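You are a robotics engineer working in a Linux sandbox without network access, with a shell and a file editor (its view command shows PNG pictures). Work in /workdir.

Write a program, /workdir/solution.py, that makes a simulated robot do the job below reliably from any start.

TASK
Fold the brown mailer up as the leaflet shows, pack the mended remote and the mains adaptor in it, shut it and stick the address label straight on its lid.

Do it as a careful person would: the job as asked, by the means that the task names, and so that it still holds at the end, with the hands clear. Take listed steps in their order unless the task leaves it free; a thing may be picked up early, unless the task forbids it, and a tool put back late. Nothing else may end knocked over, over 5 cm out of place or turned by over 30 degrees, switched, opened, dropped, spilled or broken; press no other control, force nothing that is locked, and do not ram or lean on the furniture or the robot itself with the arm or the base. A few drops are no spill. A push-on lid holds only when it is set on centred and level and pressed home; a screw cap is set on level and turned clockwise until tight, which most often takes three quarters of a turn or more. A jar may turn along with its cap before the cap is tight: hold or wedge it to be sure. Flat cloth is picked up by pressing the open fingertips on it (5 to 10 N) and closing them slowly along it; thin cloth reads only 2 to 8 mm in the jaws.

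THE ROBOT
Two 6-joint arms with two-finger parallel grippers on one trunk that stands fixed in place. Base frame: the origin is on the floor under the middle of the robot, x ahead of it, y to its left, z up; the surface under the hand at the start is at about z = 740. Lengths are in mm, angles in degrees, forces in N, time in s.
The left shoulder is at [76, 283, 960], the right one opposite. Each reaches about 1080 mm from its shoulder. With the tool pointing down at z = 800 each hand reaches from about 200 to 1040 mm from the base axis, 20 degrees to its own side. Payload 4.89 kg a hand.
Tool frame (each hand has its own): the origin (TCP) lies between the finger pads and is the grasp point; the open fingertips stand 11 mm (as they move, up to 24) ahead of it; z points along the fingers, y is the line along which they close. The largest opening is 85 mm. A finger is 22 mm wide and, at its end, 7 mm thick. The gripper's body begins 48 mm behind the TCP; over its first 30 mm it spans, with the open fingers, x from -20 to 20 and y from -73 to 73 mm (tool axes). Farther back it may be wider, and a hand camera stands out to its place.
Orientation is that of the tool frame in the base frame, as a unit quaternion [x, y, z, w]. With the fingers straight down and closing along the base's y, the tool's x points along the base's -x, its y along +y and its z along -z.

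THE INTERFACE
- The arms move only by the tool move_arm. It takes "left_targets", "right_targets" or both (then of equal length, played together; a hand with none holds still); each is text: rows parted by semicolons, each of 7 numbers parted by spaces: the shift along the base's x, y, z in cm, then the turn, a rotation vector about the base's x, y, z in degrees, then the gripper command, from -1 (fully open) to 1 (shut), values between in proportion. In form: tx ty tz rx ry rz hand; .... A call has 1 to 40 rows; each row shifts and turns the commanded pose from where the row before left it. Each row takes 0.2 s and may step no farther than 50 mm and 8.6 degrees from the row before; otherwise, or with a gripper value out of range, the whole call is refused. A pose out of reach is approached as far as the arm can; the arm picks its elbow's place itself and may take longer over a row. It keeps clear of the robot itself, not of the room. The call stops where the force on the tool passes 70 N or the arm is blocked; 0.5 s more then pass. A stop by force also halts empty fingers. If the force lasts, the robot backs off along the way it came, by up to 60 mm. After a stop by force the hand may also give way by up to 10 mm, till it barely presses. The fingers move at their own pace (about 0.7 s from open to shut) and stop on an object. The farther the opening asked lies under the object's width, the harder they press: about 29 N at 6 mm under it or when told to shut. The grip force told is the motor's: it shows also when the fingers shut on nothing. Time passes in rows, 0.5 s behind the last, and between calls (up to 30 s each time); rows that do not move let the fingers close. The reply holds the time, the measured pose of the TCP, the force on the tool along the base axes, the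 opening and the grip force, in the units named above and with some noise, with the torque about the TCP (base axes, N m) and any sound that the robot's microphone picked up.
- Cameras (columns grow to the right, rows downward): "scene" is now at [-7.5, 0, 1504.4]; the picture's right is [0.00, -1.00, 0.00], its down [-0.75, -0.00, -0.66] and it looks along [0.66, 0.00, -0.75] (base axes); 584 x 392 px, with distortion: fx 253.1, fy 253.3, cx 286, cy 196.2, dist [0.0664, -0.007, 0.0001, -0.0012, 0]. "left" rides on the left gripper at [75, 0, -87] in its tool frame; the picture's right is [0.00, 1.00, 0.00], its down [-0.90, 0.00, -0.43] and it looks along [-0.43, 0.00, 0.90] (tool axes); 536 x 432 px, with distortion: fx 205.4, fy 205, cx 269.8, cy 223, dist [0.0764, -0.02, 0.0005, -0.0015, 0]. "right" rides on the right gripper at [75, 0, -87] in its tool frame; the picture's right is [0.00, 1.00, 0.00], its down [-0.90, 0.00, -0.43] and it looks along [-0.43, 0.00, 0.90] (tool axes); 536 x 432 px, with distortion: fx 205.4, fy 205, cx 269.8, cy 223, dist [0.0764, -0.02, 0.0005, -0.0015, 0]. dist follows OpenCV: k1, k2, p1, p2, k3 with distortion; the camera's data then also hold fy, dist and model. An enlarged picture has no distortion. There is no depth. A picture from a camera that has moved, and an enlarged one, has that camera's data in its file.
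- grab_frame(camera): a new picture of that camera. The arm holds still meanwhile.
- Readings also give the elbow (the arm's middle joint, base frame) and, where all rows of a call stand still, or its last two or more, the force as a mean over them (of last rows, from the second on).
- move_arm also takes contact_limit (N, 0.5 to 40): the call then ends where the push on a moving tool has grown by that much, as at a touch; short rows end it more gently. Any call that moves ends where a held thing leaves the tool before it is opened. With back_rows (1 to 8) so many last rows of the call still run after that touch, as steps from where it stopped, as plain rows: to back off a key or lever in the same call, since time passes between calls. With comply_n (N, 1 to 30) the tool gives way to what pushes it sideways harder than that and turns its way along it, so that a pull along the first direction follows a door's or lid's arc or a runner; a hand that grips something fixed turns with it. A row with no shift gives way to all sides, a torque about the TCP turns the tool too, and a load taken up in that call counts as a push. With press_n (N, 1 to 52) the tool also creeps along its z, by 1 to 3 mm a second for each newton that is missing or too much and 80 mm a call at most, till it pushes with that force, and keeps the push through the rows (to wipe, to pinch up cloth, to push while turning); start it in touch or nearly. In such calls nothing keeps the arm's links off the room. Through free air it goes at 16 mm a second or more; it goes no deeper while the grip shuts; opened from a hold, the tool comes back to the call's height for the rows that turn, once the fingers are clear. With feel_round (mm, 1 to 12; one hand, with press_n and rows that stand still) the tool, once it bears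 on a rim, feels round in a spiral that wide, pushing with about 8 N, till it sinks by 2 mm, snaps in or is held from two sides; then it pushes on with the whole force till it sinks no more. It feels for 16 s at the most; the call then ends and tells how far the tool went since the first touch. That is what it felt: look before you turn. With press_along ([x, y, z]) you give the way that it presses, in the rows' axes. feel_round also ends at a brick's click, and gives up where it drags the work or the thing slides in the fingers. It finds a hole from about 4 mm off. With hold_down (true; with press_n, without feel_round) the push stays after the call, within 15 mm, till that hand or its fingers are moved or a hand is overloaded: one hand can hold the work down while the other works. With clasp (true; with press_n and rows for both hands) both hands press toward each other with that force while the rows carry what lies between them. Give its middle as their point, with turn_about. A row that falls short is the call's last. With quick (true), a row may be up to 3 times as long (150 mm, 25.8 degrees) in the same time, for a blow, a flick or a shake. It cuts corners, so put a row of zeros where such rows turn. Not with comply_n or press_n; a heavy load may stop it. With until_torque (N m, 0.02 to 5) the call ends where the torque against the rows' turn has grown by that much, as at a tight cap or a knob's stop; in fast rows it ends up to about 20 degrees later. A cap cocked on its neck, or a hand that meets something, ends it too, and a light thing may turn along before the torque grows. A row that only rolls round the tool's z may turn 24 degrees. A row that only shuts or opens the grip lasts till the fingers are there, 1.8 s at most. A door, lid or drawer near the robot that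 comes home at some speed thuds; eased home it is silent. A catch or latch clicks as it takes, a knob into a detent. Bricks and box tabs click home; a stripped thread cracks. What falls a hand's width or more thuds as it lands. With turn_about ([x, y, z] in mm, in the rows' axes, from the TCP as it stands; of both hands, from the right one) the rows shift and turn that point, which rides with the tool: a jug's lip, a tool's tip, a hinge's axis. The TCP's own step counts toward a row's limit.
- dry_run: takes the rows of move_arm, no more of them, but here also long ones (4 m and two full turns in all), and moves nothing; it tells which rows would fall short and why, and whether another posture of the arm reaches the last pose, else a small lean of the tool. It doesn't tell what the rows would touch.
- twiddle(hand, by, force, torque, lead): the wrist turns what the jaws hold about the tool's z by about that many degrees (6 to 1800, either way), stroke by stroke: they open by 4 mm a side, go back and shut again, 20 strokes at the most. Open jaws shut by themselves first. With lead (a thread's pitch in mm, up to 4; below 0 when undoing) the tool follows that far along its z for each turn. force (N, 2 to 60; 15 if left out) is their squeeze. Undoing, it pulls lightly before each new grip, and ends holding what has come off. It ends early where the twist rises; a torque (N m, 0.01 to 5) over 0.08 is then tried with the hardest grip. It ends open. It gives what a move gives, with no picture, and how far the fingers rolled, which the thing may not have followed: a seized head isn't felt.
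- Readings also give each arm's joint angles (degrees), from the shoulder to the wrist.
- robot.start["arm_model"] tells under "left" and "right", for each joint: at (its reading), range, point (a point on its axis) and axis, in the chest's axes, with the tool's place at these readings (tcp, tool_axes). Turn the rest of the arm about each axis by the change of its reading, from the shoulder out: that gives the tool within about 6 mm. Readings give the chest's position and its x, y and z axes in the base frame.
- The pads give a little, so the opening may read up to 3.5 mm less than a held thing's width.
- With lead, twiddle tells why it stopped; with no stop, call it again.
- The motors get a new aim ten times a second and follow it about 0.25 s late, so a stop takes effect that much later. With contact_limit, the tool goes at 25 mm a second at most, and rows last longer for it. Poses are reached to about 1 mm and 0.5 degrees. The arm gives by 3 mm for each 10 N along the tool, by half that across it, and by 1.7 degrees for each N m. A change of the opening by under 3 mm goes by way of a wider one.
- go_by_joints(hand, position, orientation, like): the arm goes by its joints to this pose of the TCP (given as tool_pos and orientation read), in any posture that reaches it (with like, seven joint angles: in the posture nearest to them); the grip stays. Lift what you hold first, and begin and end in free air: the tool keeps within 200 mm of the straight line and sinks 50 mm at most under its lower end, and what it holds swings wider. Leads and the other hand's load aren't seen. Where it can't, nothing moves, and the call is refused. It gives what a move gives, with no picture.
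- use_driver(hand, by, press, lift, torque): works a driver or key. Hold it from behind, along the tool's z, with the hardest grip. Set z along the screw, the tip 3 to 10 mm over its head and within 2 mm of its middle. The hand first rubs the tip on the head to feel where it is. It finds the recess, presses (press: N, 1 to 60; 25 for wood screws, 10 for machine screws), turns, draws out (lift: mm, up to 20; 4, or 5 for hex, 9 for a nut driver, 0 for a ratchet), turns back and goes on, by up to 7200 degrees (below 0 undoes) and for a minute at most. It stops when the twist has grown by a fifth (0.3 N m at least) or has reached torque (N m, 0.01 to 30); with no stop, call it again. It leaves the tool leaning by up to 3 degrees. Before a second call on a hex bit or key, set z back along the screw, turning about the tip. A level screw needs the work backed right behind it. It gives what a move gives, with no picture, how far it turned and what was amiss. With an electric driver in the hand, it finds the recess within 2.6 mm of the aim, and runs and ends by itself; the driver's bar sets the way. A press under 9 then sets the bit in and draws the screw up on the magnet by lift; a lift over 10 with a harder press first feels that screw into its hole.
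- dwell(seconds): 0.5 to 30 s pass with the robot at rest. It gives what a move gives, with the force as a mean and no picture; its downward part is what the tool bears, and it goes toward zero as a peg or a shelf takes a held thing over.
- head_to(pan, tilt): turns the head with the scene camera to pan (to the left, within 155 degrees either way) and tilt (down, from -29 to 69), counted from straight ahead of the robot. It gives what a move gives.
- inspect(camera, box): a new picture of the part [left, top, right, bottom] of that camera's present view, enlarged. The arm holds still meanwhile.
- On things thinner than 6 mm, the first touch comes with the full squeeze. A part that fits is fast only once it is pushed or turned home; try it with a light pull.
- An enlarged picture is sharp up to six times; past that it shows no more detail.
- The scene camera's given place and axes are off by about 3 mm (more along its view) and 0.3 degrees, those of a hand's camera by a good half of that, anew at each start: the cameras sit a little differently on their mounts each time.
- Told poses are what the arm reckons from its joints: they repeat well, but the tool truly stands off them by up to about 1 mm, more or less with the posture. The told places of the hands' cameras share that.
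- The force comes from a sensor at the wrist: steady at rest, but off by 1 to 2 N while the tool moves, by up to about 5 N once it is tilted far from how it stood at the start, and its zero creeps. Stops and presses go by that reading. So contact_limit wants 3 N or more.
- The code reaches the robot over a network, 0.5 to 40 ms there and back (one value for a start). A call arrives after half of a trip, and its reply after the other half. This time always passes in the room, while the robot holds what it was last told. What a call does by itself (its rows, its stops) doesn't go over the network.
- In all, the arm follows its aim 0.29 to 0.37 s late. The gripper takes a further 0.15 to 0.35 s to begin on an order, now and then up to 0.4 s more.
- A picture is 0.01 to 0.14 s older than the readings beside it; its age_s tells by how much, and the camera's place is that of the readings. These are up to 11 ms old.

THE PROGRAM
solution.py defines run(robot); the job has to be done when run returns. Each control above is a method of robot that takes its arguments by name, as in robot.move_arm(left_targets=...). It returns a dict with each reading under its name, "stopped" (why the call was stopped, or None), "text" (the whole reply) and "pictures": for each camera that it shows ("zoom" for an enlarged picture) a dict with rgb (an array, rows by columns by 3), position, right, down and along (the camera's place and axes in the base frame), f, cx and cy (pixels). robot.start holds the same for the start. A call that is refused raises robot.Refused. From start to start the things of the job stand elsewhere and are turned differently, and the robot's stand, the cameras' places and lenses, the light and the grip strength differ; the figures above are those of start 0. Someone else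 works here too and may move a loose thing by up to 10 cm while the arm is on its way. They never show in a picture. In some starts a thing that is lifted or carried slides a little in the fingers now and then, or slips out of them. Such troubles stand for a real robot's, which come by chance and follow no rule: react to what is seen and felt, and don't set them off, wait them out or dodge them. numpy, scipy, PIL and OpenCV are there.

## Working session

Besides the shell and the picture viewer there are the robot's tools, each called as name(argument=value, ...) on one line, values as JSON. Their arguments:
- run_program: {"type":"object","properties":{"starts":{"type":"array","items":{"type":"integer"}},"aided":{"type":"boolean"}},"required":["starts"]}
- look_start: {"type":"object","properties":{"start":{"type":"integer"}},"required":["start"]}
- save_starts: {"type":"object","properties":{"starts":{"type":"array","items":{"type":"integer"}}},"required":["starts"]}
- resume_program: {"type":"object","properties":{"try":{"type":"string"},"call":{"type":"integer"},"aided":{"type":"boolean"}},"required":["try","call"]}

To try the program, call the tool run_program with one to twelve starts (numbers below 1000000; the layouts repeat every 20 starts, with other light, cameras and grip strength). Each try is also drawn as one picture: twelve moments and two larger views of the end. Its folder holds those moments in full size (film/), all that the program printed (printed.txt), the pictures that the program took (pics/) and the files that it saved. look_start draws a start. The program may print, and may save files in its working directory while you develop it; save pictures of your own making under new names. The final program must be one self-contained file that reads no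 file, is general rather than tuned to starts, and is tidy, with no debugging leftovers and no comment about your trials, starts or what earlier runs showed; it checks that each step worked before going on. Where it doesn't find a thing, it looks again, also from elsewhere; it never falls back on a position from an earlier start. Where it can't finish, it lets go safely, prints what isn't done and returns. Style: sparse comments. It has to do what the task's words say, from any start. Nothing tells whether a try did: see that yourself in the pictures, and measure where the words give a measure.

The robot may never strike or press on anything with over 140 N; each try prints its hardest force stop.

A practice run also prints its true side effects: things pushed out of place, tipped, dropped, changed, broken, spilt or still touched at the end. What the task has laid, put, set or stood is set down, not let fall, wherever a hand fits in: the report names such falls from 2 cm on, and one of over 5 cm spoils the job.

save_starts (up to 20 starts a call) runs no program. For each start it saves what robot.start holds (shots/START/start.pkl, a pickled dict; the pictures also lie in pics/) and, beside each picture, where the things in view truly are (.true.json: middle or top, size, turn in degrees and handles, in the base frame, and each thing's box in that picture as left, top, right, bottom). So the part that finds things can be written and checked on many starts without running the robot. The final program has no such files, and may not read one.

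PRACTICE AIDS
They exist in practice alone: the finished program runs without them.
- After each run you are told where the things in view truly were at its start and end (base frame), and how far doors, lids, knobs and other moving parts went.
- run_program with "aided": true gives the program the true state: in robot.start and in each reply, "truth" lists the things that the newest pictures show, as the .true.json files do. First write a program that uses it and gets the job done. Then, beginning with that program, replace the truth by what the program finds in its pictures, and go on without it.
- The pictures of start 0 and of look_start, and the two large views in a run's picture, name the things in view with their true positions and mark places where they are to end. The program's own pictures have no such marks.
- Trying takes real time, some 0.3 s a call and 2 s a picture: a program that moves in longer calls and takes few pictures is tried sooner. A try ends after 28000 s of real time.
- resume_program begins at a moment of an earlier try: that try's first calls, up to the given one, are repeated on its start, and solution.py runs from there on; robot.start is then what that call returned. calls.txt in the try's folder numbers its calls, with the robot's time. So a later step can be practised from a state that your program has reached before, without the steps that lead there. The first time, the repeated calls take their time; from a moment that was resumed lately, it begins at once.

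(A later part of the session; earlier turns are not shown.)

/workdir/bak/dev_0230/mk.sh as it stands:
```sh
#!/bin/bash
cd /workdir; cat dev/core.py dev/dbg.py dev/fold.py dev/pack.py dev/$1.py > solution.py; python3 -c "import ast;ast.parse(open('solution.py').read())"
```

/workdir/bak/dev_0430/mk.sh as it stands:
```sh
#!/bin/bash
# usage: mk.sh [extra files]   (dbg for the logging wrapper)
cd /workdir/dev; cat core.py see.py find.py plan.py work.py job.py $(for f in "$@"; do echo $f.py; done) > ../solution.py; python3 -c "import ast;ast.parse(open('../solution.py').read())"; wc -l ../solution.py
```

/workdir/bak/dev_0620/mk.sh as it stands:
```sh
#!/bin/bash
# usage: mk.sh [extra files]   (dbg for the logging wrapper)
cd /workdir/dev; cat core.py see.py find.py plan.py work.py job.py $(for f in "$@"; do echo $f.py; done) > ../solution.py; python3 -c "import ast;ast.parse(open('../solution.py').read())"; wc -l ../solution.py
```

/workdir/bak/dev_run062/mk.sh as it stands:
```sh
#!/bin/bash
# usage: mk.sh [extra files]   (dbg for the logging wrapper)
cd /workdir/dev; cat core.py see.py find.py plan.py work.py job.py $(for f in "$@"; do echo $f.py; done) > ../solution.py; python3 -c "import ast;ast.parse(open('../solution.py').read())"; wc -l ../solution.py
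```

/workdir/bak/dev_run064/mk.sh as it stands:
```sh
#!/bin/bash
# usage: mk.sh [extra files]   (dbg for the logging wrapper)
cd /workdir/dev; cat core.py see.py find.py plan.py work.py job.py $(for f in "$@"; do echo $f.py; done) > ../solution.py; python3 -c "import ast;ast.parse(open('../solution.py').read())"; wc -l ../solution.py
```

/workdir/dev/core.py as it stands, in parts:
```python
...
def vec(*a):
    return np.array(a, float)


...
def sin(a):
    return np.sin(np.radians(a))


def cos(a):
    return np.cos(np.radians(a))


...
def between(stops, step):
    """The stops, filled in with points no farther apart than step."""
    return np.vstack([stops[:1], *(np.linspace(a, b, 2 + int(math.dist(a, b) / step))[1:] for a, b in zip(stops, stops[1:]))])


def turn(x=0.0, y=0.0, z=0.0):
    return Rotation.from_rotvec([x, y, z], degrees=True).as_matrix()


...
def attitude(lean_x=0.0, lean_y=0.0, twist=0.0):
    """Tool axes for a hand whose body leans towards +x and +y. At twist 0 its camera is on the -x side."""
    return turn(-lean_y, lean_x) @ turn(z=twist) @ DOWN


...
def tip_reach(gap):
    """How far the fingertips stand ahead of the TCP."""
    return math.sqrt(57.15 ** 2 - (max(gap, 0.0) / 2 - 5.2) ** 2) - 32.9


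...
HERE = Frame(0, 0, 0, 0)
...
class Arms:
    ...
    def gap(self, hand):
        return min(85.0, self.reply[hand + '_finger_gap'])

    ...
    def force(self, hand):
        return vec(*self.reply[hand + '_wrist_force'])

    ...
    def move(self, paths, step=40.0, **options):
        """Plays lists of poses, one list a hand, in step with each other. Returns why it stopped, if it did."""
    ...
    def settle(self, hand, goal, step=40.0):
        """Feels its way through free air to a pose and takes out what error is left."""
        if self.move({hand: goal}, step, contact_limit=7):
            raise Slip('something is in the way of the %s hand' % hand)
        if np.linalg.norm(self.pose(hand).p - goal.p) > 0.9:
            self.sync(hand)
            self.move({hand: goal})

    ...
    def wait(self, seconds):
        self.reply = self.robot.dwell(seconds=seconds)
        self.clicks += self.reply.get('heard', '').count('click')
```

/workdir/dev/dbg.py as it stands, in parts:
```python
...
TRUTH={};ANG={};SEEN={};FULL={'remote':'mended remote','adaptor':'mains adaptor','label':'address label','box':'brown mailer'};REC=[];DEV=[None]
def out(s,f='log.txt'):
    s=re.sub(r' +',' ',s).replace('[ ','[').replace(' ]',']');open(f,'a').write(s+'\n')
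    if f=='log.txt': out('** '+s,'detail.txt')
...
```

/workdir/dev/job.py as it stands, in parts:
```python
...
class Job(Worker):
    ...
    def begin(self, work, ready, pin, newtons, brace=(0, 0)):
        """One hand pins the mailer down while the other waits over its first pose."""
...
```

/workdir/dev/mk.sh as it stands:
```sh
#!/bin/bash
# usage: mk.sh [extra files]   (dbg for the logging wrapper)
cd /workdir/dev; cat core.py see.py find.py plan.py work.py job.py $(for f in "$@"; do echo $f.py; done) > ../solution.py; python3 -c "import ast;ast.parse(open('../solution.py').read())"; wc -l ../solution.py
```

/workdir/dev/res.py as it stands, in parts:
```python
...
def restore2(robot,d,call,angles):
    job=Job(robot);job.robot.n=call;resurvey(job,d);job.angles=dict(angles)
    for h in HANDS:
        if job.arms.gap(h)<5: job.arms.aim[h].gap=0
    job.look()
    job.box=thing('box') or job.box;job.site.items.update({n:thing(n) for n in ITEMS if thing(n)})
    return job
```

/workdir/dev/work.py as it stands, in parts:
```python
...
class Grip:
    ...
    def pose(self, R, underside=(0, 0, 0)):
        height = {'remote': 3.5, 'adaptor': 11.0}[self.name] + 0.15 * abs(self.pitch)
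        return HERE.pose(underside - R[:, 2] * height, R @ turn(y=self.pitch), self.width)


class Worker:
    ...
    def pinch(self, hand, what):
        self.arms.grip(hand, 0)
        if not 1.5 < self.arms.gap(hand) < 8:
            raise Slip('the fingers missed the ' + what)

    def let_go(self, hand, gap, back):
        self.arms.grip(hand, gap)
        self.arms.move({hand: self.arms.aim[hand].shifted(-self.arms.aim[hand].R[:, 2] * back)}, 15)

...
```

```bash
cd /workdir/dev; cp x.py x_both.py; cat > x.py <<'E'

def test(robot):
    job=restore2(robot,'079_start201',283,{('wing',-1):96,('wing',1):96,'flap':53});self=job;arms=job.arms
    def on_wing(wall, lid, ahead=0.0, gap=GAP, frame=None):
        pads = vec(89.3, 59 + 65 * cos(wall), 1.5 + 65 * sin(wall)) + turn(x=lid) @ vec(0, 55, 26)
        return (frame or self.box).pose(pads, attitude(0, 22 - lid - ahead, 90), gap, z=tip_reach(0) - tip_reach(gap) - 18)
    start=(0,0,0)
    self.begin('right', on_wing(*start, 40, HERE), HERE.pose((-25, -25, 3), attitude(-15, -25, 90), x=11), 34)
    arms.settle('right', on_wing(*start, 40), 10)
    self.pinch('right', 'wing')
    for seconds,chunk,*turns in PATH:
        X=between([start,*turns],6)
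        for i in range(0,len(X),chunk):
            arms.move({'right':[on_wing(*x) for x in X[i:i+chunk]]},10)
            out('%s -> bW %.0f Lid %.0f T %.0f F%s g%.1f/%.0f z%.1f'%(X[i:i+chunk][-1].round(),ANG['bW'],ANG['Lid'],ANG['T'],(arms.force('right')@job.box.R).round(),arms.gap('right'),arms.reply['right_grip_force'],TRUTH[FULL['box']]['centre'][2]))
        arms.wait(seconds);start=turns[-1]
    self.let_go('right', 40, 60);out('end bW %.0f Lid %.0f'%(ANG['bW'],ANG['Lid']))
GAP=0.0
PATH=((3,99,(0,82,0)),(0.5,99,(0,5,0)),(5,8,(30,18,0),(60,37,4),(100,75,7)),(0.5,6,(35,10,7)),(0.5,2,(35,-7,7),(45,-5,5),(60,0,3),(90,15,0)),(7,99,(120,30,0),(140,40,0),(158,48,0)),(0.5,99,(90,25,0)))
E
./mk.sh dbg res x
```

```text
1896 ../solution.py
```

resume_program(try="079_start201", call=283, aided=true)

```text
start 201: the program ran to its end; ended at 557 s after 46 calls; force stops 0; side effects: px mailer is still touched; picture: runs/081_start201/film.png
truly, at the start (base frame, mm): brown mailer middle [626.0, 85.0, 741.0], turned -51.0 degrees; mended remote middle [556.0, 398.0, 748.0], turned -31.0 degrees; brown mailer inside top [629.0, 87.0, 743.0], turned -51.0 degrees; mains adaptor middle [365.0, 296.0, 751.0], turned -59.0 degrees; address label middle [869.0, -36.0, 815.0], turned -62.0 degrees; brown mailer right front ear middle [634.0, -68.0, 741.0], turned to -0.0 degrees (shut 90.0, open 0.0); brown mailer front wall middle [555.0, 27.0, 741.0], turned to 0.0 degrees (shut 90.0, open 0.0); brown mailer left lid wing middle [696.0, 288.0, 741.0], turned to 0.0 degrees (shut 90.0, open 0.0); brown mailer left back ear middle [618.0, 238.0, 741.0], turned to 0.0 degrees (shut 90.0, open 0.0); brown mailer left inner wall middle [497.0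, 244.0, 741.0], turned to 0.0 degrees (shut 90.0, open 0.0); brown mailer right outer wall middle [710.0, -19.0, 741.0], turned to -0.0 degrees (shut 90.0, open 0.0); brown mailer left wall top middle [519.0, 217.0, 741.0], turned to 0.0 degrees (shut 90.0, open 0.0); brown mailer right wall top middle [732.0, -47.0, 741.0], turned to 0.0 degrees (shut 90.0, open 0.0); brown mailer right inner wall middle [755.0, -74.0, 741.0], turned to 0.0 degrees (shut 90.0, open 0.0); brown mailer left outer wall middle [542.0, 189.0, 741.0], turned to -0.0 degrees (shut 90.0, open 0.0); brown mailer left front ear middle [478.0, 124.0, 741.0], turned to -0.0 degrees (shut 90.0, open 0.0)
truly, at the end (base frame, mm): brown mailer middle [524.0, 248.0, 741.0], turned -105.0 degrees; mended remote middle [581.0, 539.0, 748.0], turned -90.0 degrees; brown mailer inside top [528.0, 247.0, 743.0], turned -105.0 degrees; mains adaptor middle [306.0, 243.0, 751.0], turned -135.0 degrees; address label middle [869.0, -36.0, 815.0], turned -62.0 degrees; brown mailer right lid wing middle [598.0, 136.0, 862.0], turned to 90.1 degrees (shut 90.0, open 0.0); brown mailer front wall middle [436.0, 272.0, 742.0], turned to 1.2 degrees (shut 90.0, open 0.0); brown mailer back wall middle [593.0, 230.0, 772.0], turned to 68.4 degrees (shut 90.0, open 0.0); brown mailer tuck flap middle [666.0, 211.0, 920.0], turned to 53.1 degrees (shut 90.0, open 0.0); brown mailer left outer wall middle [558.0, 377.0, 742.0], turned to 0.2 degrees (shut 90.0, open 0.0); brown mailer left front ear middle [469.0, 391.0, 742.0], turned to 0.1 degrees (shut 90.0, open 0.0); brown mailer lid middle [639.0, 218.0, 847.0], turned to -16.8 degrees (shut 90.0, open 0.0); brown mailer left back ear middle [624.0,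 350.0, 771.0], turned to 0.2 degrees (shut 90.0, open 0.0); brown mailer left wall top middle [567.0, 412.0, 742.0], turned to -0.2 degrees (shut 90.0, open 0.0); brown mailer right back ear middle [560.0, 111.0, 771.0], turned to 0.2 degrees (shut 90.0, open 0.0); brown mailer left lid wing middle [643.0, 307.0, 862.0], turned to 94.5 degrees (shut 90.0, open 0.0)
truly, parts that move: brown mailer right front ear turns from 90 (shut) to 0 (open) degrees: -0 at the start, -0 to -0 on the way, -0 at the end; brown mailer front wall turns from 90 (shut) to 0 (open) degrees: 0 at the start, 0 to 1.7 on the way, 1.2 at the end; brown mailer left lid wing turns from 90 (shut) to 0 (open) degrees: 0 at the start, 0 to 94.6 on the way, 94.5 at the end; brown mailer left back ear turns from 90 (shut) to 0 (open) degrees: 0 at the start, 0 to 0.3 on the way, 0.2 at the end; brown mailer left inner wall turns from 90 (shut) to 0 (open) degrees: 0 at the start, 0 to 0 on the way, 0 at the end; brown mailer right outer wall turns from 90 (shut) to 0 (open) degrees: -0 at the start, -0 to 0.2 on the way, 0.2 at the end; brown mailer left wall top turns from 90 (shut) to 0 (open) degrees: 0 at the start, -0.2 to 0 on the way, -0.2 at the end; brown mailer right wall top turns from 90 (shut) to 0 (open) degrees: 0 at the start, 0 to 0.9 on the way, 0.9 at the end
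```

```bash
cd /workdir/runs; d=$(ls -d *_start201 | tail -1); echo $d; cat $d/log.txt | cut -c1-200 | head -50
```

```text
081_start201
[0. 82. 0.] -> bW 1 Lid 74 T 53 F[0. 5. 1.] g2.6/15 z741.0
[0. 5. 0.] -> bW -0 Lid 4 T 53 F[2. -4. 2.] g2.6/15 z741.0
[35. 21. 1.] -> bW 23 Lid 8 T 53 F[-3. -3. -7.] g3.3/15 z742.0
[72. 48. 5.] -> bW 54 Lid 10 T 53 F[-4. -1. -8.] g3.3/15 z742.0
[100. 75. 7.] -> bW 80 Lid 12 T 53 F[-3. 1. -10.] g3.3/15 z743.0
[80. 55. 7.] -> bW 62 Lid 10 T 53 F[-2. -4. -11.] g3.3/15 z742.0
[55. 30. 7.] -> bW 41 Lid 7 T 53 F[-4. -7. -7.] g3.3/15 z741.0
[35. 10. 7.] -> bW 21 Lid 6 T 53 F[-3. -7. -3.] g3.3/15 z741.0
[35. 4. 7.] -> bW 20 Lid 2 T 53 F[-4. -3. -1.] g3.3/15 z741.0
[35. -7. 7.] -> bW 20 Lid -8 T 53 F[-2. 3. 0.] g3.3/16 z741.0
[45. -5. 5.] -> bW 30 Lid -19 T 53 F[-1. 7. 2.] g3.3/15 z741.0
[55. -2. 4.] -> bW 41 Lid -27 T 53 F[0. 10. 4.] g3.3/15 z741.0
[65. 2. 2.] -> bW 50 Lid -30 T 53 F[0. 9. 5.] g3.3/15 z741.0
[75. 8. 2.] -> bW 59 Lid -32 T 53 F[2. 10. 8.] g3.3/15 z741.0
[85. 12. 0.] -> bW 66 Lid -32 T 53 F[2. 11. 12.] g3.3/15 z741.0
[90. 15. 0.] -> bW 70 Lid -32 T 53 F[2. 10. 14.] g3.3/15 z741.0
[158. 48. 0.] -> bW 128 Lid -52 T 63 F[10. -16. 29.] g3.3/15 z741.0
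[90. 25. 0.] -> bW 68 Lid -16 T 63 F[-5. -4. -8.] g3.3/15 z741.0
end bW 68 Lid -17
```

```bash
cd /workdir/dev; sed -i 's/turn(x=lid) @ vec(0, 55, 26)/turn(x=lid) @ vec(0, 76, 24)/; s/^PATH=.*/PATH=((3,99,(0,98,-16)),(0.5,99,(0,3,0)),(3,99,(80,80,0)),(0.5,5,(50,45,0),(36,20,0)),(0.5,2,(34,5,0),(40,0,0),(60,0,0),(90,15,0)),(7,99,(120,30,0),(140,40,0),(158,48,0)),(0.5,99,(90,25,0)))/' x.py; ./mk.sh dbg res x
```

```text
1896 ../solution.py
```

resume_program(try="079_start201", call=283, aided=true)

```text
start 201: the program ran to its end; ended at 561 s after 44 calls; force stops 0; side effects: px mailer is still touched; picture: runs/082_start201/film.png
truly, at the start (base frame, mm): brown mailer middle [626.0, 85.0, 741.0], turned -51.0 degrees; mended remote middle [556.0, 398.0, 748.0], turned -31.0 degrees; brown mailer inside top [629.0, 87.0, 743.0], turned -51.0 degrees; mains adaptor middle [365.0, 296.0, 751.0], turned -59.0 degrees; address label middle [869.0, -36.0, 815.0], turned -62.0 degrees; brown mailer right front ear middle [634.0, -68.0, 741.0], turned to -0.0 degrees (shut 90.0, open 0.0); brown mailer front wall middle [555.0, 27.0, 741.0], turned to 0.0 degrees (shut 90.0, open 0.0); brown mailer left lid wing middle [696.0, 288.0, 741.0], turned to 0.0 degrees (shut 90.0, open 0.0); brown mailer left back ear middle [618.0, 238.0, 741.0], turned to 0.0 degrees (shut 90.0, open 0.0); brown mailer left inner wall middle [497.0, 244.0, 741.0], turned to 0.0 degrees (shut 90.0, open 0.0); brown mailer right outer wall middle [710.0, -19.0, 741.0], turned to -0.0 degrees (shut 90.0, open 0.0); brown mailer left wall top middle [519.0, 217.0, 741.0], turned to 0.0 degrees (shut 90.0, open 0.0); brown mailer right wall top middle [732.0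, -47.0, 741.0], turned to 0.0 degrees (shut 90.0, open 0.0); brown mailer right inner wall middle [755.0, -74.0, 741.0], turned to 0.0 degrees (shut 90.0, open 0.0); brown mailer left outer wall middle [542.0, 189.0, 741.0], turned to -0.0 degrees (shut 90.0, open 0.0); brown mailer left front ear middle [478.0, 124.0, 741.0], turned to -0.0 degrees (shut 90.0, open 0.0)
truly, at the end (base frame, mm): brown mailer middle [523.0, 248.0, 741.0], turned -106.0 degrees; mended remote middle [581.0, 539.0, 748.0], turned -90.0 degrees; brown mailer inside top [527.0, 247.0, 743.0], turned -106.0 degrees; mains adaptor middle [306.0, 243.0, 751.0], turned -135.0 degrees; address label middle [869.0, -36.0, 815.0], turned -62.0 degrees; brown mailer right lid wing middle [609.0, 131.0, 852.0], turned to 89.9 degrees (shut 90.0, open 0.0); brown mailer front wall middle [435.0, 273.0, 742.0], turned to 1.3 degrees (shut 90.0, open 0.0); brown mailer back wall middle [586.0, 230.0, 774.0], turned to 78.4 degrees (shut 90.0, open 0.0); brown mailer left outer wall middle [559.0, 377.0, 742.0], turned to 0.1 degrees (shut 90.0, open 0.0); brown mailer left front ear middle [469.0, 391.0, 742.0], turned to 0.1 degrees (shut 90.0, open 0.0); brown mailer tuck flap middle [698.0, 199.0, 882.0], turned to 52.6 degrees (shut 90.0, open 0.0); brown mailer left back ear middle [624.0, 347.0, 771.0], turned to -13.0 degrees (shut 90.0, open 0.0); brown mailer lid middle [642.0, 215.0, 829.0], turned to -53.5 degrees (shut 90.0, open 0.0); brown mailer left wall top middle [568.0, 411.0, 742.0], turned to -0.2 degrees (shut 90.0, open 0.0); brown mailer right back ear middle [558.0, 110.0, 771.0], turned to -13.0 degrees (shut 90.0, open 0.0); brown mailer right outer wall middle [487.0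, 119.0, 742.0], turned to 0.0 degrees (shut 90.0, open 0.0)
truly, parts that move: brown mailer right front ear turns from 90 (shut) to 0 (open) degrees: -0 at the start, -0 to 0.1 on the way, 0.1 at the end; brown mailer front wall turns from 90 (shut) to 0 (open) degrees: 0 at the start, 0 to 1.4 on the way, 1.3 at the end; brown mailer left lid wing turns from 90 (shut) to 0 (open) degrees: 0 at the start, 0 to 94.6 on the way, 94.6 at the end; brown mailer left back ear turns from 90 (shut) to 0 (open) degrees: 0 at the start, -27.9 to 0.3 on the way, -13 at the end; brown mailer left inner wall turns from 90 (shut) to 0 (open) degrees: 0 at the start, 0 to 0 on the way, 0 at the end; brown mailer right outer wall turns from 90 (shut) to 0 (open) degrees: -0 at the start, -0 to 0.2 on the way, 0 at the end; brown mailer left wall top turns from 90 (shut) to 0 (open) degrees: 0 at the start, -0.2 to 0 on the way, -0.2 at the end; brown mailer right wall top turns from 90 (shut) to 0 (open) degrees: 0 at the start, 0 to 0.8 on the way, 0.8 at the end
```

```bash
cd /workdir/runs; d=$(ls -d *_start201 | tail -1); echo $d; cat $d/log.txt | cut -c1-200 | head -50
```

```text
082_start201
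[0. 98. -16.] -> bW -0 Lid 94 T 53 F[-0. 1. 4.] g3.3/15 z741.0
[0. 3. 0.] -> bW -0 Lid 3 T 53 F[0. -6. 3.] g3.3/15 z741.0
[80. 80. 0.] -> bW 68 Lid 17 T 53 F[-6. -2. -11.] g3.3/15 z743.0
[65. 62. 0.] -> bW 55 Lid 12 T 53 F[-3. -5. -10.] g3.3/15 z743.0
[47. 40. 0.] -> bW 41 Lid 5 T 53 F[-6. -8. -8.] g3.3/15 z741.0
[36. 20. 0.] -> bW 30 Lid -3 T 53 F[-5. -5. -4.] g3.3/15 z741.0
[35. 15. 0.] -> bW 29 Lid -7 T 53 F[-4. -5. -4.] g3.3/15 z741.0
[34. 5. 0.] -> bW 27 Lid -14 T 53 F[-1. -2. -2.] g3.3/16 z741.0
[40. 0. 0.] -> bW 32 Lid -24 T 53 F[-2. 2. -1.] g3.3/15 z741.0
[50. 0. 0.] -> bW 40 Lid -32 T 53 F[0. 5. -0.] g2.6/15 z741.0
[60. 0. 0.] -> bW 50 Lid -41 T 53 F[0. 8. 2.] g2.6/15 z741.0
[70. 5. 0.] -> bW 59 Lid -45 T 53 F[1. 9. 4.] g2.6/15 z741.0
[80. 10. 0.] -> bW 69 Lid -50 T 53 F[1. 9. 6.] g3.3/15 z741.0
[90. 15. 0.] -> bW 79 Lid -56 T 53 F[3. 8. 9.] g2.6/15 z741.0
[158. 48. 0.] -> bW 145 Lid -96 T 53 F[1. 4. 14.] g3.3/15 z741.0
[90. 25. 0.] -> bW 84 Lid -57 T 53 F[-0. 0. -3.] g2.6/15 z741.0
end bW 78 Lid -54
```

```bash
cd /workdir/dev; cat mk.sh; cat x.py; grep -n "def raise_back" -A75 job.py; grep -n "def on_wing" -B2 -A16 *.py | head -80
```

```text
#!/bin/bash
# usage: mk.sh [extra files]   (dbg for the logging wrapper)
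cd /workdir/dev; cat core.py see.py find.py plan.py work.py job.py $(for f in "$@"; do echo $f.py; done) > ../solution.py; python3 -c "import ast;ast.parse(open('../solution.py').read())"; wc -l ../solution.py

def test(robot):
    job=restore2(robot,'079_start201',283,{('wing',-1):96,('wing',1):96,'flap':53});self=job;arms=job.arms
    def on_wing(wall, lid, ahead=0.0, gap=GAP, frame=None):
        pads = vec(89.3, 59 + 65 * cos(wall), 1.5 + 65 * sin(wall)) + turn(x=lid) @ vec(0, 76, 24)
        return (frame or self.box).pose(pads, attitude(0, 22 - lid - ahead, 90), gap, z=tip_reach(0) - tip_reach(gap) - 18)
    start=(0,0,0)
    self.begin('right', on_wing(*start, 40, HERE), HERE.pose((-25, -25, 3), attitude(-15, -25, 90), x=11), 34)
    arms.settle('right', on_wing(*start, 40), 10)
    self.pinch('right', 'wing')
    for seconds,chunk,*turns in PATH:
        X=between([start,*turns],6)
        for i in range(0,len(X),chunk):
            arms.move({'right':[on_wing(*x) for x in X[i:i+chunk]]},10)
            out('%s -> bW %.0f Lid %.0f T %.0f F%s g%.1f/%.0f z%.1f'%(X[i:i+chunk][-1].round(),ANG['bW'],ANG['Lid'],ANG['T'],(arms.force('right')@job.box.R).round(),arms.gap('right'),arms.reply['right_grip_force'],TRUTH[FULL['box']]['centre'][2]))
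        arms.wait(seconds);start=turns[-1]
    self.let_go('right', 40, 60);out('end bW %.0f Lid %.0f'%(ANG['bW'],ANG['Lid']))
GAP=0.0
PATH=((3,99,(0,98,-16)),(0.5,99,(0,3,0)),(3,99,(80,80,0)),(0.5,5,(50,45,0),(36,20,0)),(0.5,2,(34,5,0),(40,0,0),(60,0,0),(90,15,0)),(7,99,(120,30,0),(140,40,0),(158,48,0)),(0.5,99,(90,25,0)))
121:    def raise_back(self):
122-        """Leads the back wall by the lid's wing. Both creases are softened first, so that the lid can be bent back out of the way."""
123-        arms = self.arms
124-
125-        def on_wing(wall, lid, gap=0.0, frame=None):
126-            pads = vec(89.3, 59 + 65 * cos(wall), 1.5 + 65 * sin(wall)) + turn(x=lid) @ vec(0, 55, 26)
127-            return (frame or self.box).pose(pads, attitude(0, 22 - lid, 90), gap, z=tip_reach(0) - tip_reach(gap) - 18)
128-
129-        wall = self.angles.get('back', 0)
130-        start, self.loose = (wall, wall + self.angles.get('lid', 0)), ('back', 'lid')
131-        self.begin('right', on_wing(*start, 40, HERE), HERE.pose((-25, -25, 3), attitude(-15, -25, 90), x=11), 34)
132-        arms.settle('right', on_wing(*start, 40), 10)
133-        self.pinch('right', 'wing')
134-        for seconds, *turns in ((3, start, (0, 82)), (3, (0, 82), (0, 5), (80, 80)),
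135-                                (7, (80, 80), (50, 45), (36, 20), (34, 5), (40, 0), (60, 0), (90, 15), (120, 30), (140, 40), (158, 48)),
136-                                (0.5, (158, 48), (90, 25)))[2 * (wall > 0):]:
137-            arms.move({'right': [on_wing(*x) for x in between([start, *turns[1:]], 6)]}, 10)
138-            arms.wait(seconds)
139-            start = turns[-1]
140-        self.let_go('right', 40, 60)
141-        self.follow()
142-        self.confirm({'back': 82, 'lid': -64, ('ear', -1, 1): -30, ('ear', 1, 1): -30})
143-
144-    def raise_front(self):
145-        R = attitude(-15, 2, 90)
146-        self.loose = 'front',
147-        self.begin('left', HERE.pose((22, -143, 0), R), HERE.pose((48, 20, 3), attitude(22, 0, 180), x=11), 38, (0, -9))
148-        if 'front' not in self.angles:
149-            self.lift_edge('front', 'left', R, (22, -59), (0, -1), 65, 15)
150-        self.fold_over('left', attitude(-20, -12, 90), (-35, -59), (0, -1), 65, 149)
151-        self.confirm({'front': 85, ('ear', -1, -1): -10, ('ear', 1, -1): -10})
152-
153-    def fold_ear(self, side, end):
154-        arms, hand = self.arms, HAND[side]
155-        up, inner = vec(0, end * cos(85), sin(85)), vec(0, -end * sin(85), cos(85))
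156-
157-        def on_ear(angle, gap=0.0, height=34.0):
158-            along = vec(side * cos(angle), 0, 0) + inner * sin(angle)
159-            p = vec(97.4 * side, 59 * end, 1.5) + along * 45 + up * (height + tip_reach(0) - tip_reach(gap))
160-            return self.box.pose(p, attitude(0, 5 * end, 90 + side * end * (90 - angle)), gap)
161-
162-        self.travel({hand: on_ear(-8, 55)}, 85 if end < 0 else 110)
163-        arms.settle(hand, on_ear(-8, 55), 10)
164-        self.pinch(hand, 'ear')
165-        arms.move({hand: [on_ear(a) for a in np.linspace(-8, 150, 28)]}, 12)
166-        arms.wait(6)
167-        arms.move({hand: [on_ear(a) for a in np.linspace(150, 88, 9)]})
168-        if arms.gap(hand) < 1.5:
169-            raise Slip('the ear slipped out of the fingers')
170-        arms.grip(hand, 24)
171-        arms.move({hand: on_ear(88, 24, 85)})
172-        self.follow()
173-        self.angles['ear', side, end] = 88
174-
175-    def raise_side(self, side):
176-        """Breaks the side wall's three creases and curls it up against the ears."""
177-        arms, hand = self.arms, HAND[side]
178-        R, panel = attitude(-2 * side, 0, CAMERA[side]), ((169 * side, 0), (side, 0), 66)
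179-
180-        def behind(u, w):
181-            return self.box.pose((u * side, 0, w), attitude(20 * side, 0, CAMERA[side]), x=-11)
182-
183-        self.travel({hand: self.box.pose((254 * side, 0, 0), R)}, 85)
184-        if ('inner', side) not in self.angles:
185-            self.lift_edge(('inner', side), hand, R, *panel, 9)
186-        sweep = [self.beneath(attitude(4 * side, 0, CAMERA[side]), *panel, a) for a in range(12, 55, 6)]
187-        arms.move({hand: sweep[0].shifted(self.box.R @ vec(8 * side, 0, 0))}, 15)
188-        arc = [behind(*p) for p in ((195, 52), (186, 64), (176, 82), (150, 97), (115, 106), (82, 105), (66, 92), (62, 78))]
189-        arms.move({hand: sweep + arc}, 10)
190-        self.angles.update({('wall', side): 40, ('top', side): 12, ('inner', side): 30})
191-        arms.move({hand: [behind(75, 105), behind(120, 110), behind(205, 90)]}, 20)
192-        self.follow()
193-
194-    def lock_side(self, side):
195-        """Gathers the wall between the fingers and draws it down till its tabs click. The palm then seats it."""
196-        arms, hand = self.arms, HAND[side]
fold.py-164-        arms, box = self.arms, self.box
fold.py-165-
fold.py:166:        def on_wing(wall, lid, gap=0.0):
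fold.py-167-            joint = vec(89.3, 59 + 65 * cos(wall), 1.5 + 65 * sin(wall))
fold.py-168-            return box.pose(joint + turn(x=lid) @ vec(0, 62, 4 + tip_reach(0) - tip_reach(gap)), attitude(0, -lid, CAMERA[0]), gap)
fold.py-169-
fold.py-170-        pin = box.pose((-25, -25, 3), attitude(-15, -25, CAMERA[0]), x=11)
fold.py-171-        self.travel({'left': pin, 'right': on_wing(0, 0, 40)}, 90)
fold.py-172-        self.hold('left', pin)
fold.py-173-        arms.settle('right', on_wing(0, 0, 40), 20)
fold.py-174-        arms.grip('right', 0)
fold.py-175-        log(self, 'pinch')
fold.py-176-        path = lambda a, b, n: [on_wing(*x) for x in np.linspace(a, b, n + 1)[1:]]
fold.py-177-        last = 0, 0
fold.py-178-        for goal in ((0, 50), (0, 2), (55, 55), (40, 20), (45, 0), (60, 0), (90, 15), (120, 30), (140, 40), (155, 47)):
fold.py-179-            arms.move({'right': path(last, goal, 6)}, 10)
fold.py-180-            log(self, 'back%s' % (goal,), ['right']); out('   M %s' % (vec(*arms.reply['right_ft_torque']) @ box.R * 10))
fold.py-181-            last = goal
fold.py-182-        arms.wait(7)
--
job.py-123-        arms = self.arms
job.py-124-
job.py:125:        def on_wing(wall, lid, gap=0.0, frame=None):
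job.py-126-            pads = vec(89.3, 59 + 65 * cos(wall), 1.5 + 65 * sin(wall)) + turn(x=lid) @ vec(0, 55, 26)
job.py-127-            return (frame or self.box).pose(pads, attitude(0, 22 - lid, 90), gap, z=tip_reach(0) - tip_reach(gap) - 18)
job.py-128-
job.py-129-        wall = self.angles.get('back', 0)
job.py-130-        start, self.loose = (wall, wall + self.angles.get('lid', 0)), ('back', 'lid')
job.py-131-        self.begin('right', on_wing(*start, 40, HERE), HERE.pose((-25, -25, 3), attitude(-15, -25, 90), x=11), 34)
job.py-132-        arms.settle('right', on_wing(*start, 40), 10)
job.py-133-        self.pinch('right', 'wing')
job.py-134-        for seconds, *turns in ((3, start, (0, 82)), (3, (0, 82), (0, 5), (80, 80)),
job.py-135-                                (7, (80, 80), (50, 45), (36, 20), (34, 5), (40, 0), (60, 0), (90, 15), (120, 30), (140, 40), (158, 48)),
job.py-136-                                (0.5, (158, 48), (90, 25)))[2 * (wall > 0):]:
job.py-137-            arms.move({'right': [on_wing(*x) for x in between([start, *turns[1:]], 6)]}, 10)
job.py-138-            arms.wait(seconds)
job.py-139-            start = turns[-1]
job.py-140-        self.let_go('right', 40, 60)
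job.py-141-        self.follow()
--
job.py-278-            return self.box.pose(LID_HINGE + turn(x=lid) @ vec(0, 155.5, 41) - UP * 22, attitude(0, 0, 90), x=-11)
job.py-279-
job.py:280:        def on_wing(lid, gap=0.0):
job.py-281-            return self.box.pose(vec(89.3, 64.7, 66.3) + turn(x=lid) @ vec(0, 68, 24), attitude(0, 45 - lid, 90), gap)
job.py-282-
job.py-283-        if now < 62:
job.py-284-            self.travel({'right': on_wing(now, 40)})
job.py-285-            arms.settle('right', on_wing(now, 40), 10)
job.py-286-            self.pinch('right', 'wing')
job.py-287-            arms.move({'right': [on_wing(a) for a in np.linspace(now, 102, 16)] + [on_wing(102)] * 3 + [on_wing(90)]}, 10)
job.py-288-            self.let_go('right', 30, 60)
job.py-289-        elif now > 102:
job.py-290-            path = [behind_flap(a) for a in np.linspace(now, 45, 18)]
job.py-291-            start = path[0].shifted(self.box.R @ vec(0, -30, 0))
job.py-292-            self.travel({'right': start})
job.py-293-            arms.settle('right', start, 10)
job.py-294-            arms.move({'right': path}, 12)
job.py-295-            arms.wait(6)
job.py-296-            arms.move({'right': path[:-9:-1]}, 12)
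--
pack.py-28-        hinge = vec(89.3, 64.7, 66.3)
pack.py-29-
pack.py:30:        def on_wing(lid, gap=0.0):
pack.py-31-            return box.pose(hinge + turn(x=lid) @ vec(0, 68, 24), attitude(0, 45 - lid, CAMERA[0]), gap)
pack.py-32-
pack.py-33-        pin = box.pose((-107, -10, 67), attitude(-15, 0, CAMERA[-1]))
pack.py-34-        self.travel({'left': pin, 'right': on_wing(25, 40)}, 200)
pack.py-35-        self.hold('left', pin, 12)
pack.py-36-        arms.settle('right', on_wing(25, 40), 20)
pack.py-37-        arms.grip('right', 0)
pack.py-38-        log(self, 'pinch', ['right'])
pack.py-39-        for a, b in ((25, 60), (60, 90), (90, 102)):
pack.py-40-            arms.move({'right': [on_wing(x) for x in np.linspace(a, b, 6)]}, 10)
pack.py-41-            log(self, 'lid%d' % b, ['right'])
pack.py-42-        arms.move({'right': on_wing(90)})
pack.py-43-        arms.grip('right', 30)
pack.py-44-        arms.move({'right': arms.aim['right'].shifted(-arms.aim['right'].R[:, 2] * 60)})
pack.py-45-        log(self, 'free', ['right'])
pack.py-46-
--
```

```bash
cd /workdir/dev; cat plan.py
```

```text
ITEMS = {'remote': (42, 152, 16), 'adaptor': (43, 83, 23)}
LABEL, FEEDER = rectangle(92, 92, 75.2), (120, 118, 75, 36.7)
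LID_TOP = 66.5
CAMERA = {-1: 0.0, 0: 90.0, 1: 180.0}


def stance(u, v, w, lean_u, lean_v, twist, gap=0.0):
    return HERE.pose((u, v, w), attitude(lean_u, lean_v, twist), gap)


def hull(points):
    corners = cv2.convexHull(np.vstack(points)[:, :2].astype(np.float32))[:, 0]
    return np.column_stack([corners, np.zeros(len(corners))])


class Stage:
    """A part of the job: the creases that it leaves bent, where it needs table under it, and the hands' outermost poses."""

    def __init__(self, name, angles, spots, pins, works, sides=(1,)):
        self.name, self.angles = name, angles
        self.spots = vec(*[(u * s, v, 0) for u, v in spots for s in sides], *rectangle(230, 160))
        flip = lambda s, u, v, w, lean_u, lean_v, twist, gap=0: stance(u * s, v, w, lean_u * s, lean_v, 90 + (twist - 90) * s, gap)
        self.pairs = [{HAND[-s]: flip(s, *pin), HAND[s]: flip(s, *work)} for s in sides for pin in pins for work in works]


def side_stage(s):
    works = [(142, -62, 35, 0, -5, -8, 55), (142, 62, 35, 0, 5, 188, 55), (58, -40, 35, 0, -5, 150), (58, 40, 35, 0, 5, 30),
             (254, 0, 0, -2, 0, 180), (195, 0, 52, 20, 0, 180), (218, 0, 40, 45, 0, 90, 52), (110, 24, 27, 0, -42, 90, 17),
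             (110, 24, 20, -16, -42, 90, 17)]
    angles = {('ear', s, -1): 88, ('ear', s, 1): 88, ('wall', s): 90, ('top', s): 90, ('inner', s): 90}
    return Stage(HAND[s] + ' side', angles, [(258, 0)], [(-30, 0, 7, -22, 0, 0)], works, (s,))


STAGES = [Stage('wings', {('wing', -1): 92, ('wing', 1): 92}, [(168, 192)], [(-15, 192, 7, -20, 0, 0)],
                [(164, 192, 0, -2, 0, 180), (150, 192, 0, 8, 0, 180)], (-1, 1)),
          Stage('tuck flap', {'flap': 53}, [(0, 319)], [(0, 315, 0, -22, -2, 90)], [(0, 145, 3, 22, 0, 90)]),
          Stage('back wall', {'back': 82, 'lid': -64}, [(0, 240)], [(-25, -15, 7, -15, -25, 90)],
                [(89, 172, 10, 0, 22, 90, 40), (89, 122, 50, 0, -60, 90), (89, 70, 114, 0, -58, 90), (89, 23, 68, 0, -26, 90)]),
          Stage('front wall', {'front': 85}, [(0, -75)],
                [(22, -143, 0, -15, 2, 90), (-35, -20, 20, -20, -12, 90), (-35, -135, 7, -20, -12, 90)], [(38, 20, 7, 22, 0, 180)]),
          side_stage(1), side_stage(-1),
          Stage('lid', {}, [], [(-107, -10, 67, -20, 0, 0)],
                [(89, 116, 130, 0, 20, 90, 40), (89, 0, 160, 0, -57, 90), (-10, 146, 193, 0, 10, 180, 60), (-10, -20, 110, 0, -15, 180, 60),
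                 (-10, -56, 68, 0, 15, 180, 85), (56, -58, 98, 0, -55, 0), (56, -5, 128, 0, -55, 0)])]


def angles_before(number):
    return {name: angle for stage in STAGES[:number] for name, angle in stage.angles.items()}


def footprint(number, spots=True):
    return hull(mailer_faces(angles_before(number)) + [STAGES[number].spots] * spots)


class Site:
    """The table, what stands on it, and what room that leaves."""

    def __init__(self, table, balked):
        self.table, self.balked, self.label, self.items = table, balked, None, {}
        self.chart = Chart(table, (-300, -300), (1100, 640), 4.0)
        self.top = (self.chart.u > 4) & (self.chart.v > 4) & (self.chart.v < TABLE_DEPTH - 8)
        self.inside = self.chart.distance(~self.top)
        self.tall = self.clutter = np.full(self.top.shape, 999.0)

    def map(self, views):
        """Charts what is neither wood, card nor a known thing. Large things count as tall."""
        known = [frame.at(face) for name, frame in self.items.items() for face in block(*ITEMS[name])]
        known += [self.label.at(face) for face in block(*FEEDER) + [LABEL]]
        cold = np.zeros(self.top.shape, np.uint8)
        for view in views:
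            warmth = view.read(self.chart.points()) @ WARM
            hidden = self.chart.fill([view.onto(face, TABLE_Z) for face in known], 18)
            cold |= (warmth < np.nanmedian(warmth[self.top]) - 0.25) & ~hidden & (self.inside > 16)
        cold = cv2.morphologyEx(cold, cv2.MORPH_OPEN, np.ones((2, 2)))
        cv2.drawContours(cold, cv2.findContours(cold, cv2.RETR_EXTERNAL, cv2.CHAIN_APPROX_SIMPLE)[0], -1, 1, -1)
        large = cv2.morphologyEx(cold, cv2.MORPH_OPEN, np.ones((21, 21)))
        self.tall = self.chart.distance(np.maximum.accumulate(cold & (self.chart.distance(large) < 25)))
        self.clutter = np.minimum(self.chart.distance(cold), self.tall)

    def to_feeder(self, points):
        if self.label is None:
            return np.full(points.shape[:-1], 999.0)
        return np.linalg.norm(np.maximum(np.abs(self.label.local(points) - (0, 25, 0)) - (60, 71, 76), 0), axis=-1)

    def is_taken(self, point, name):
        """Whether something other than this item is known to lie at a point."""
        others = [np.abs(frame.local(point)[:2]) < vec(*ITEMS[other][:2]) / 2 for other, frame in self.items.items() if other != name]
        return min(self.chart.pick(self.clutter, point), self.to_feeder(point) - 14) < 6 or any(map(all, others))

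    def room(self, hand, pose, feeder=True):
        """The arm's shape, and the least room that it has to its limits, to the robot and to the fixed things."""
        shape, room = balls(hand, pose)
        for wrist in self.balked[hand]:
            room = np.minimum(room, np.maximum(np.linalg.norm(shape[..., WRIST, :3] - wrist, axis=-1) - 20, 0))
        centres, radius = shape[..., :-8, :3], shape[..., :-8, 3]
        x, y, z = np.moveaxis(centres, -1, 0)
        _, deep, high = np.moveaxis(self.table.local(centres), -1, 0)
        gaps = [np.hypot(np.maximum(x - 145, 0), np.maximum(z - 910, 0)), np.hypot(x + 20, y) - 80,
                TABLE_DEPTH + np.where(high + radius > 270, -15, 18) - deep, np.where(np.arange(x.shape[-1]) > 5, high, 999),
                np.hypot(self.chart.pick(self.tall, centres), np.maximum(high - 285, 0))] + [self.to_feeder(centres)] * feeder
        return shape, np.minimum(room, (np.min(gaps, 0) - radius).min(-1))

    def room_both(self, poses, lifts=(0,)):
        """The least room with either hand lifted by any of the lifts. That between the hands themselves is left to their poses."""
        lefts, rights = ([self.room(hand, poses[hand].shifted(UP * up)) for up in lifts] for hand in HANDS)
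        gaps = [spacing(a[..., i:, :], b[..., j:, :]) - 8 for (a, _), (b, _) in itertools.product(lefts, rights) for i, j in ((15, 0), (0, 15))]
        return np.min(gaps + [room for _, room in lefts + rights], 0)

    def room_flat(self, outline):
        """The room between a flat outline and the fixed things."""
        wall = TABLE_DEPTH + 18 - self.table.local(outline)[..., 1]
        return np.min([wall, self.chart.pick(self.clutter, outline), self.to_feeder(outline)], 0).min(-1)

    def margins(self, number, places):
        """How well each of the places suits a stage, in mm of room."""
        origins, turns = np.array([place.o for place in places]), np.array([place.R for place in places])
        put = lambda points: origins[:, None] + points @ turns.transpose(0, 2, 1)
        along, deep, _ = np.moveaxis(self.table.local(put(STAGES[number].spots)), -1, 0)
        least = np.minimum(np.min([along, deep, TABLE_DEPTH - deep], 0).min(-1) + 15, self.room_flat(put(beads(footprint(number, False), 20)[0])) - 4)
        for pair in STAGES[number].pairs:
            good = least > -10
            poses = {h: Pose(origins[good] + turns[good] @ p.p, turns[good] @ p.R, p.gap) for h, p in pair.items()}
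            least[good] = np.minimum(least[good], self.room_both(poses, (0, 70)))
        return least

    def crowding(self, number, places):
        """For each place, how many of the items lie in the mailer's way."""
        outline = footprint(number)[:, :2].astype(np.float32)
        rims = [frame.at(beads(rectangle(*ITEMS[name][:2]), 30)[0]) for name, frame in self.items.items()]
        return vec(*[sum(any(cv2.pointPolygonTest(outline, p, True) > -6 for p in place.local(points)[:, :2]) for points in rims)
                     for place in places])

    def way(self, number, start, goal):
        """Places from start to goal, with the shift ahead of the turn or behind it if the fixed things call for that."""
        swing, shares = wrap(goal.yaw - start.yaw), np.linspace(0, 1, 3 + int(start.offset(goal, 300) / 25))
        ways = [[Frame(*start.o + (goal.o - start.o) * min(1, t * max(1, lead)), start.yaw + swing * min(1, t * max(1, 1 / lead))) for t in shares]
                for lead in (1, 2, 0.5, 5, 0.2)]
        outline = beads(footprint(number, False), 20)[0]
        return max(ways, key=lambda places: min(15, *(self.room_flat(place.at(outline)) for place in places[1:])))

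    def chain(self, number, start):
        """Places for the stages from this one on, as few as will do: a list of (stages, way there)."""
        places = [self.table.moved(*p) for p in itertools.product(range(140, 480, 20), range(80, 400, 15), range(-60, 61, 10))]
        margins = np.array([self.margins(k, places) for k in range(number, len(STAGES))])
        chain = []
        while len(margins):
            least = np.minimum.accumulate(margins)
            count = max(1, int((least.max(1) >= 13).sum()))
            score = np.minimum(least[count - 1], 35) - 0.03 * vec(*[start.offset(place) for place in places]) + 10 * (least[count - 1] >= 13)
            best = np.argsort(-score)[:30]
            goal = places[best[np.argmax(score[best] - 4 * self.crowding(number, [places[k] for k in best]))]]
            chain.append((range(number, number + count), self.way(number, start, goal)))
            number, start, margins = number + count, goal, margins[count:]
        return chain

    def swept(self, chain):
        moving = [place.at(footprint(stages[0], False)) for stages, places in chain for place in places]
        return self.chart.fill(moving + [places[-1].at(footprint(number)) for stages, places in chain for number in stages])

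    def lies_in(self, name, zone):
        return self.chart.pick(self.chart.distance(zone), self.items[name].at(beads(rectangle(*ITEMS[name][:2]), 10)[0])).min() < 8

    def free(self, name, zone):
        """A chart of the room that an item has on the table, outside the zone."""
        others = self.chart.fill([frame.at(rectangle(*ITEMS[other][:2])) for other, frame in self.items.items() if other != name], 22)
        return np.min([self.chart.distance(zone | others), self.inside + 8, self.clutter, self.to_feeder(self.chart.points()) - 15], 0)

    def spots(self, name, zone):
        """Free places for an item and the fingers beside it, the best first: roomy, well within reach, and near."""
        outline = np.vstack([beads(rectangle(*ITEMS[name][:2]), 20)[0], rectangle(66, 22)])
        places = [self.table.moved(*p) for p in itertools.product(range(30, 800, 15), range(30, 530, 15), range(0, 180, 15))]
        room = self.chart.pick(self.free(name, zone), np.array([place.at(outline) for place in places])).min(1)
        far = vec(*[min(math.dist(place.o[:2], SHOULDER[hand][:2]) for hand in HANDS) for place in places])
        score = np.minimum(room, 32) - 0.2 * np.maximum(far - 770, 0) - 0.015 * vec(*[self.items[name].offset(place, 40, 180) for place in places])
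        return [places[k] for k in np.argsort(-score) if room[k] > 10]
```

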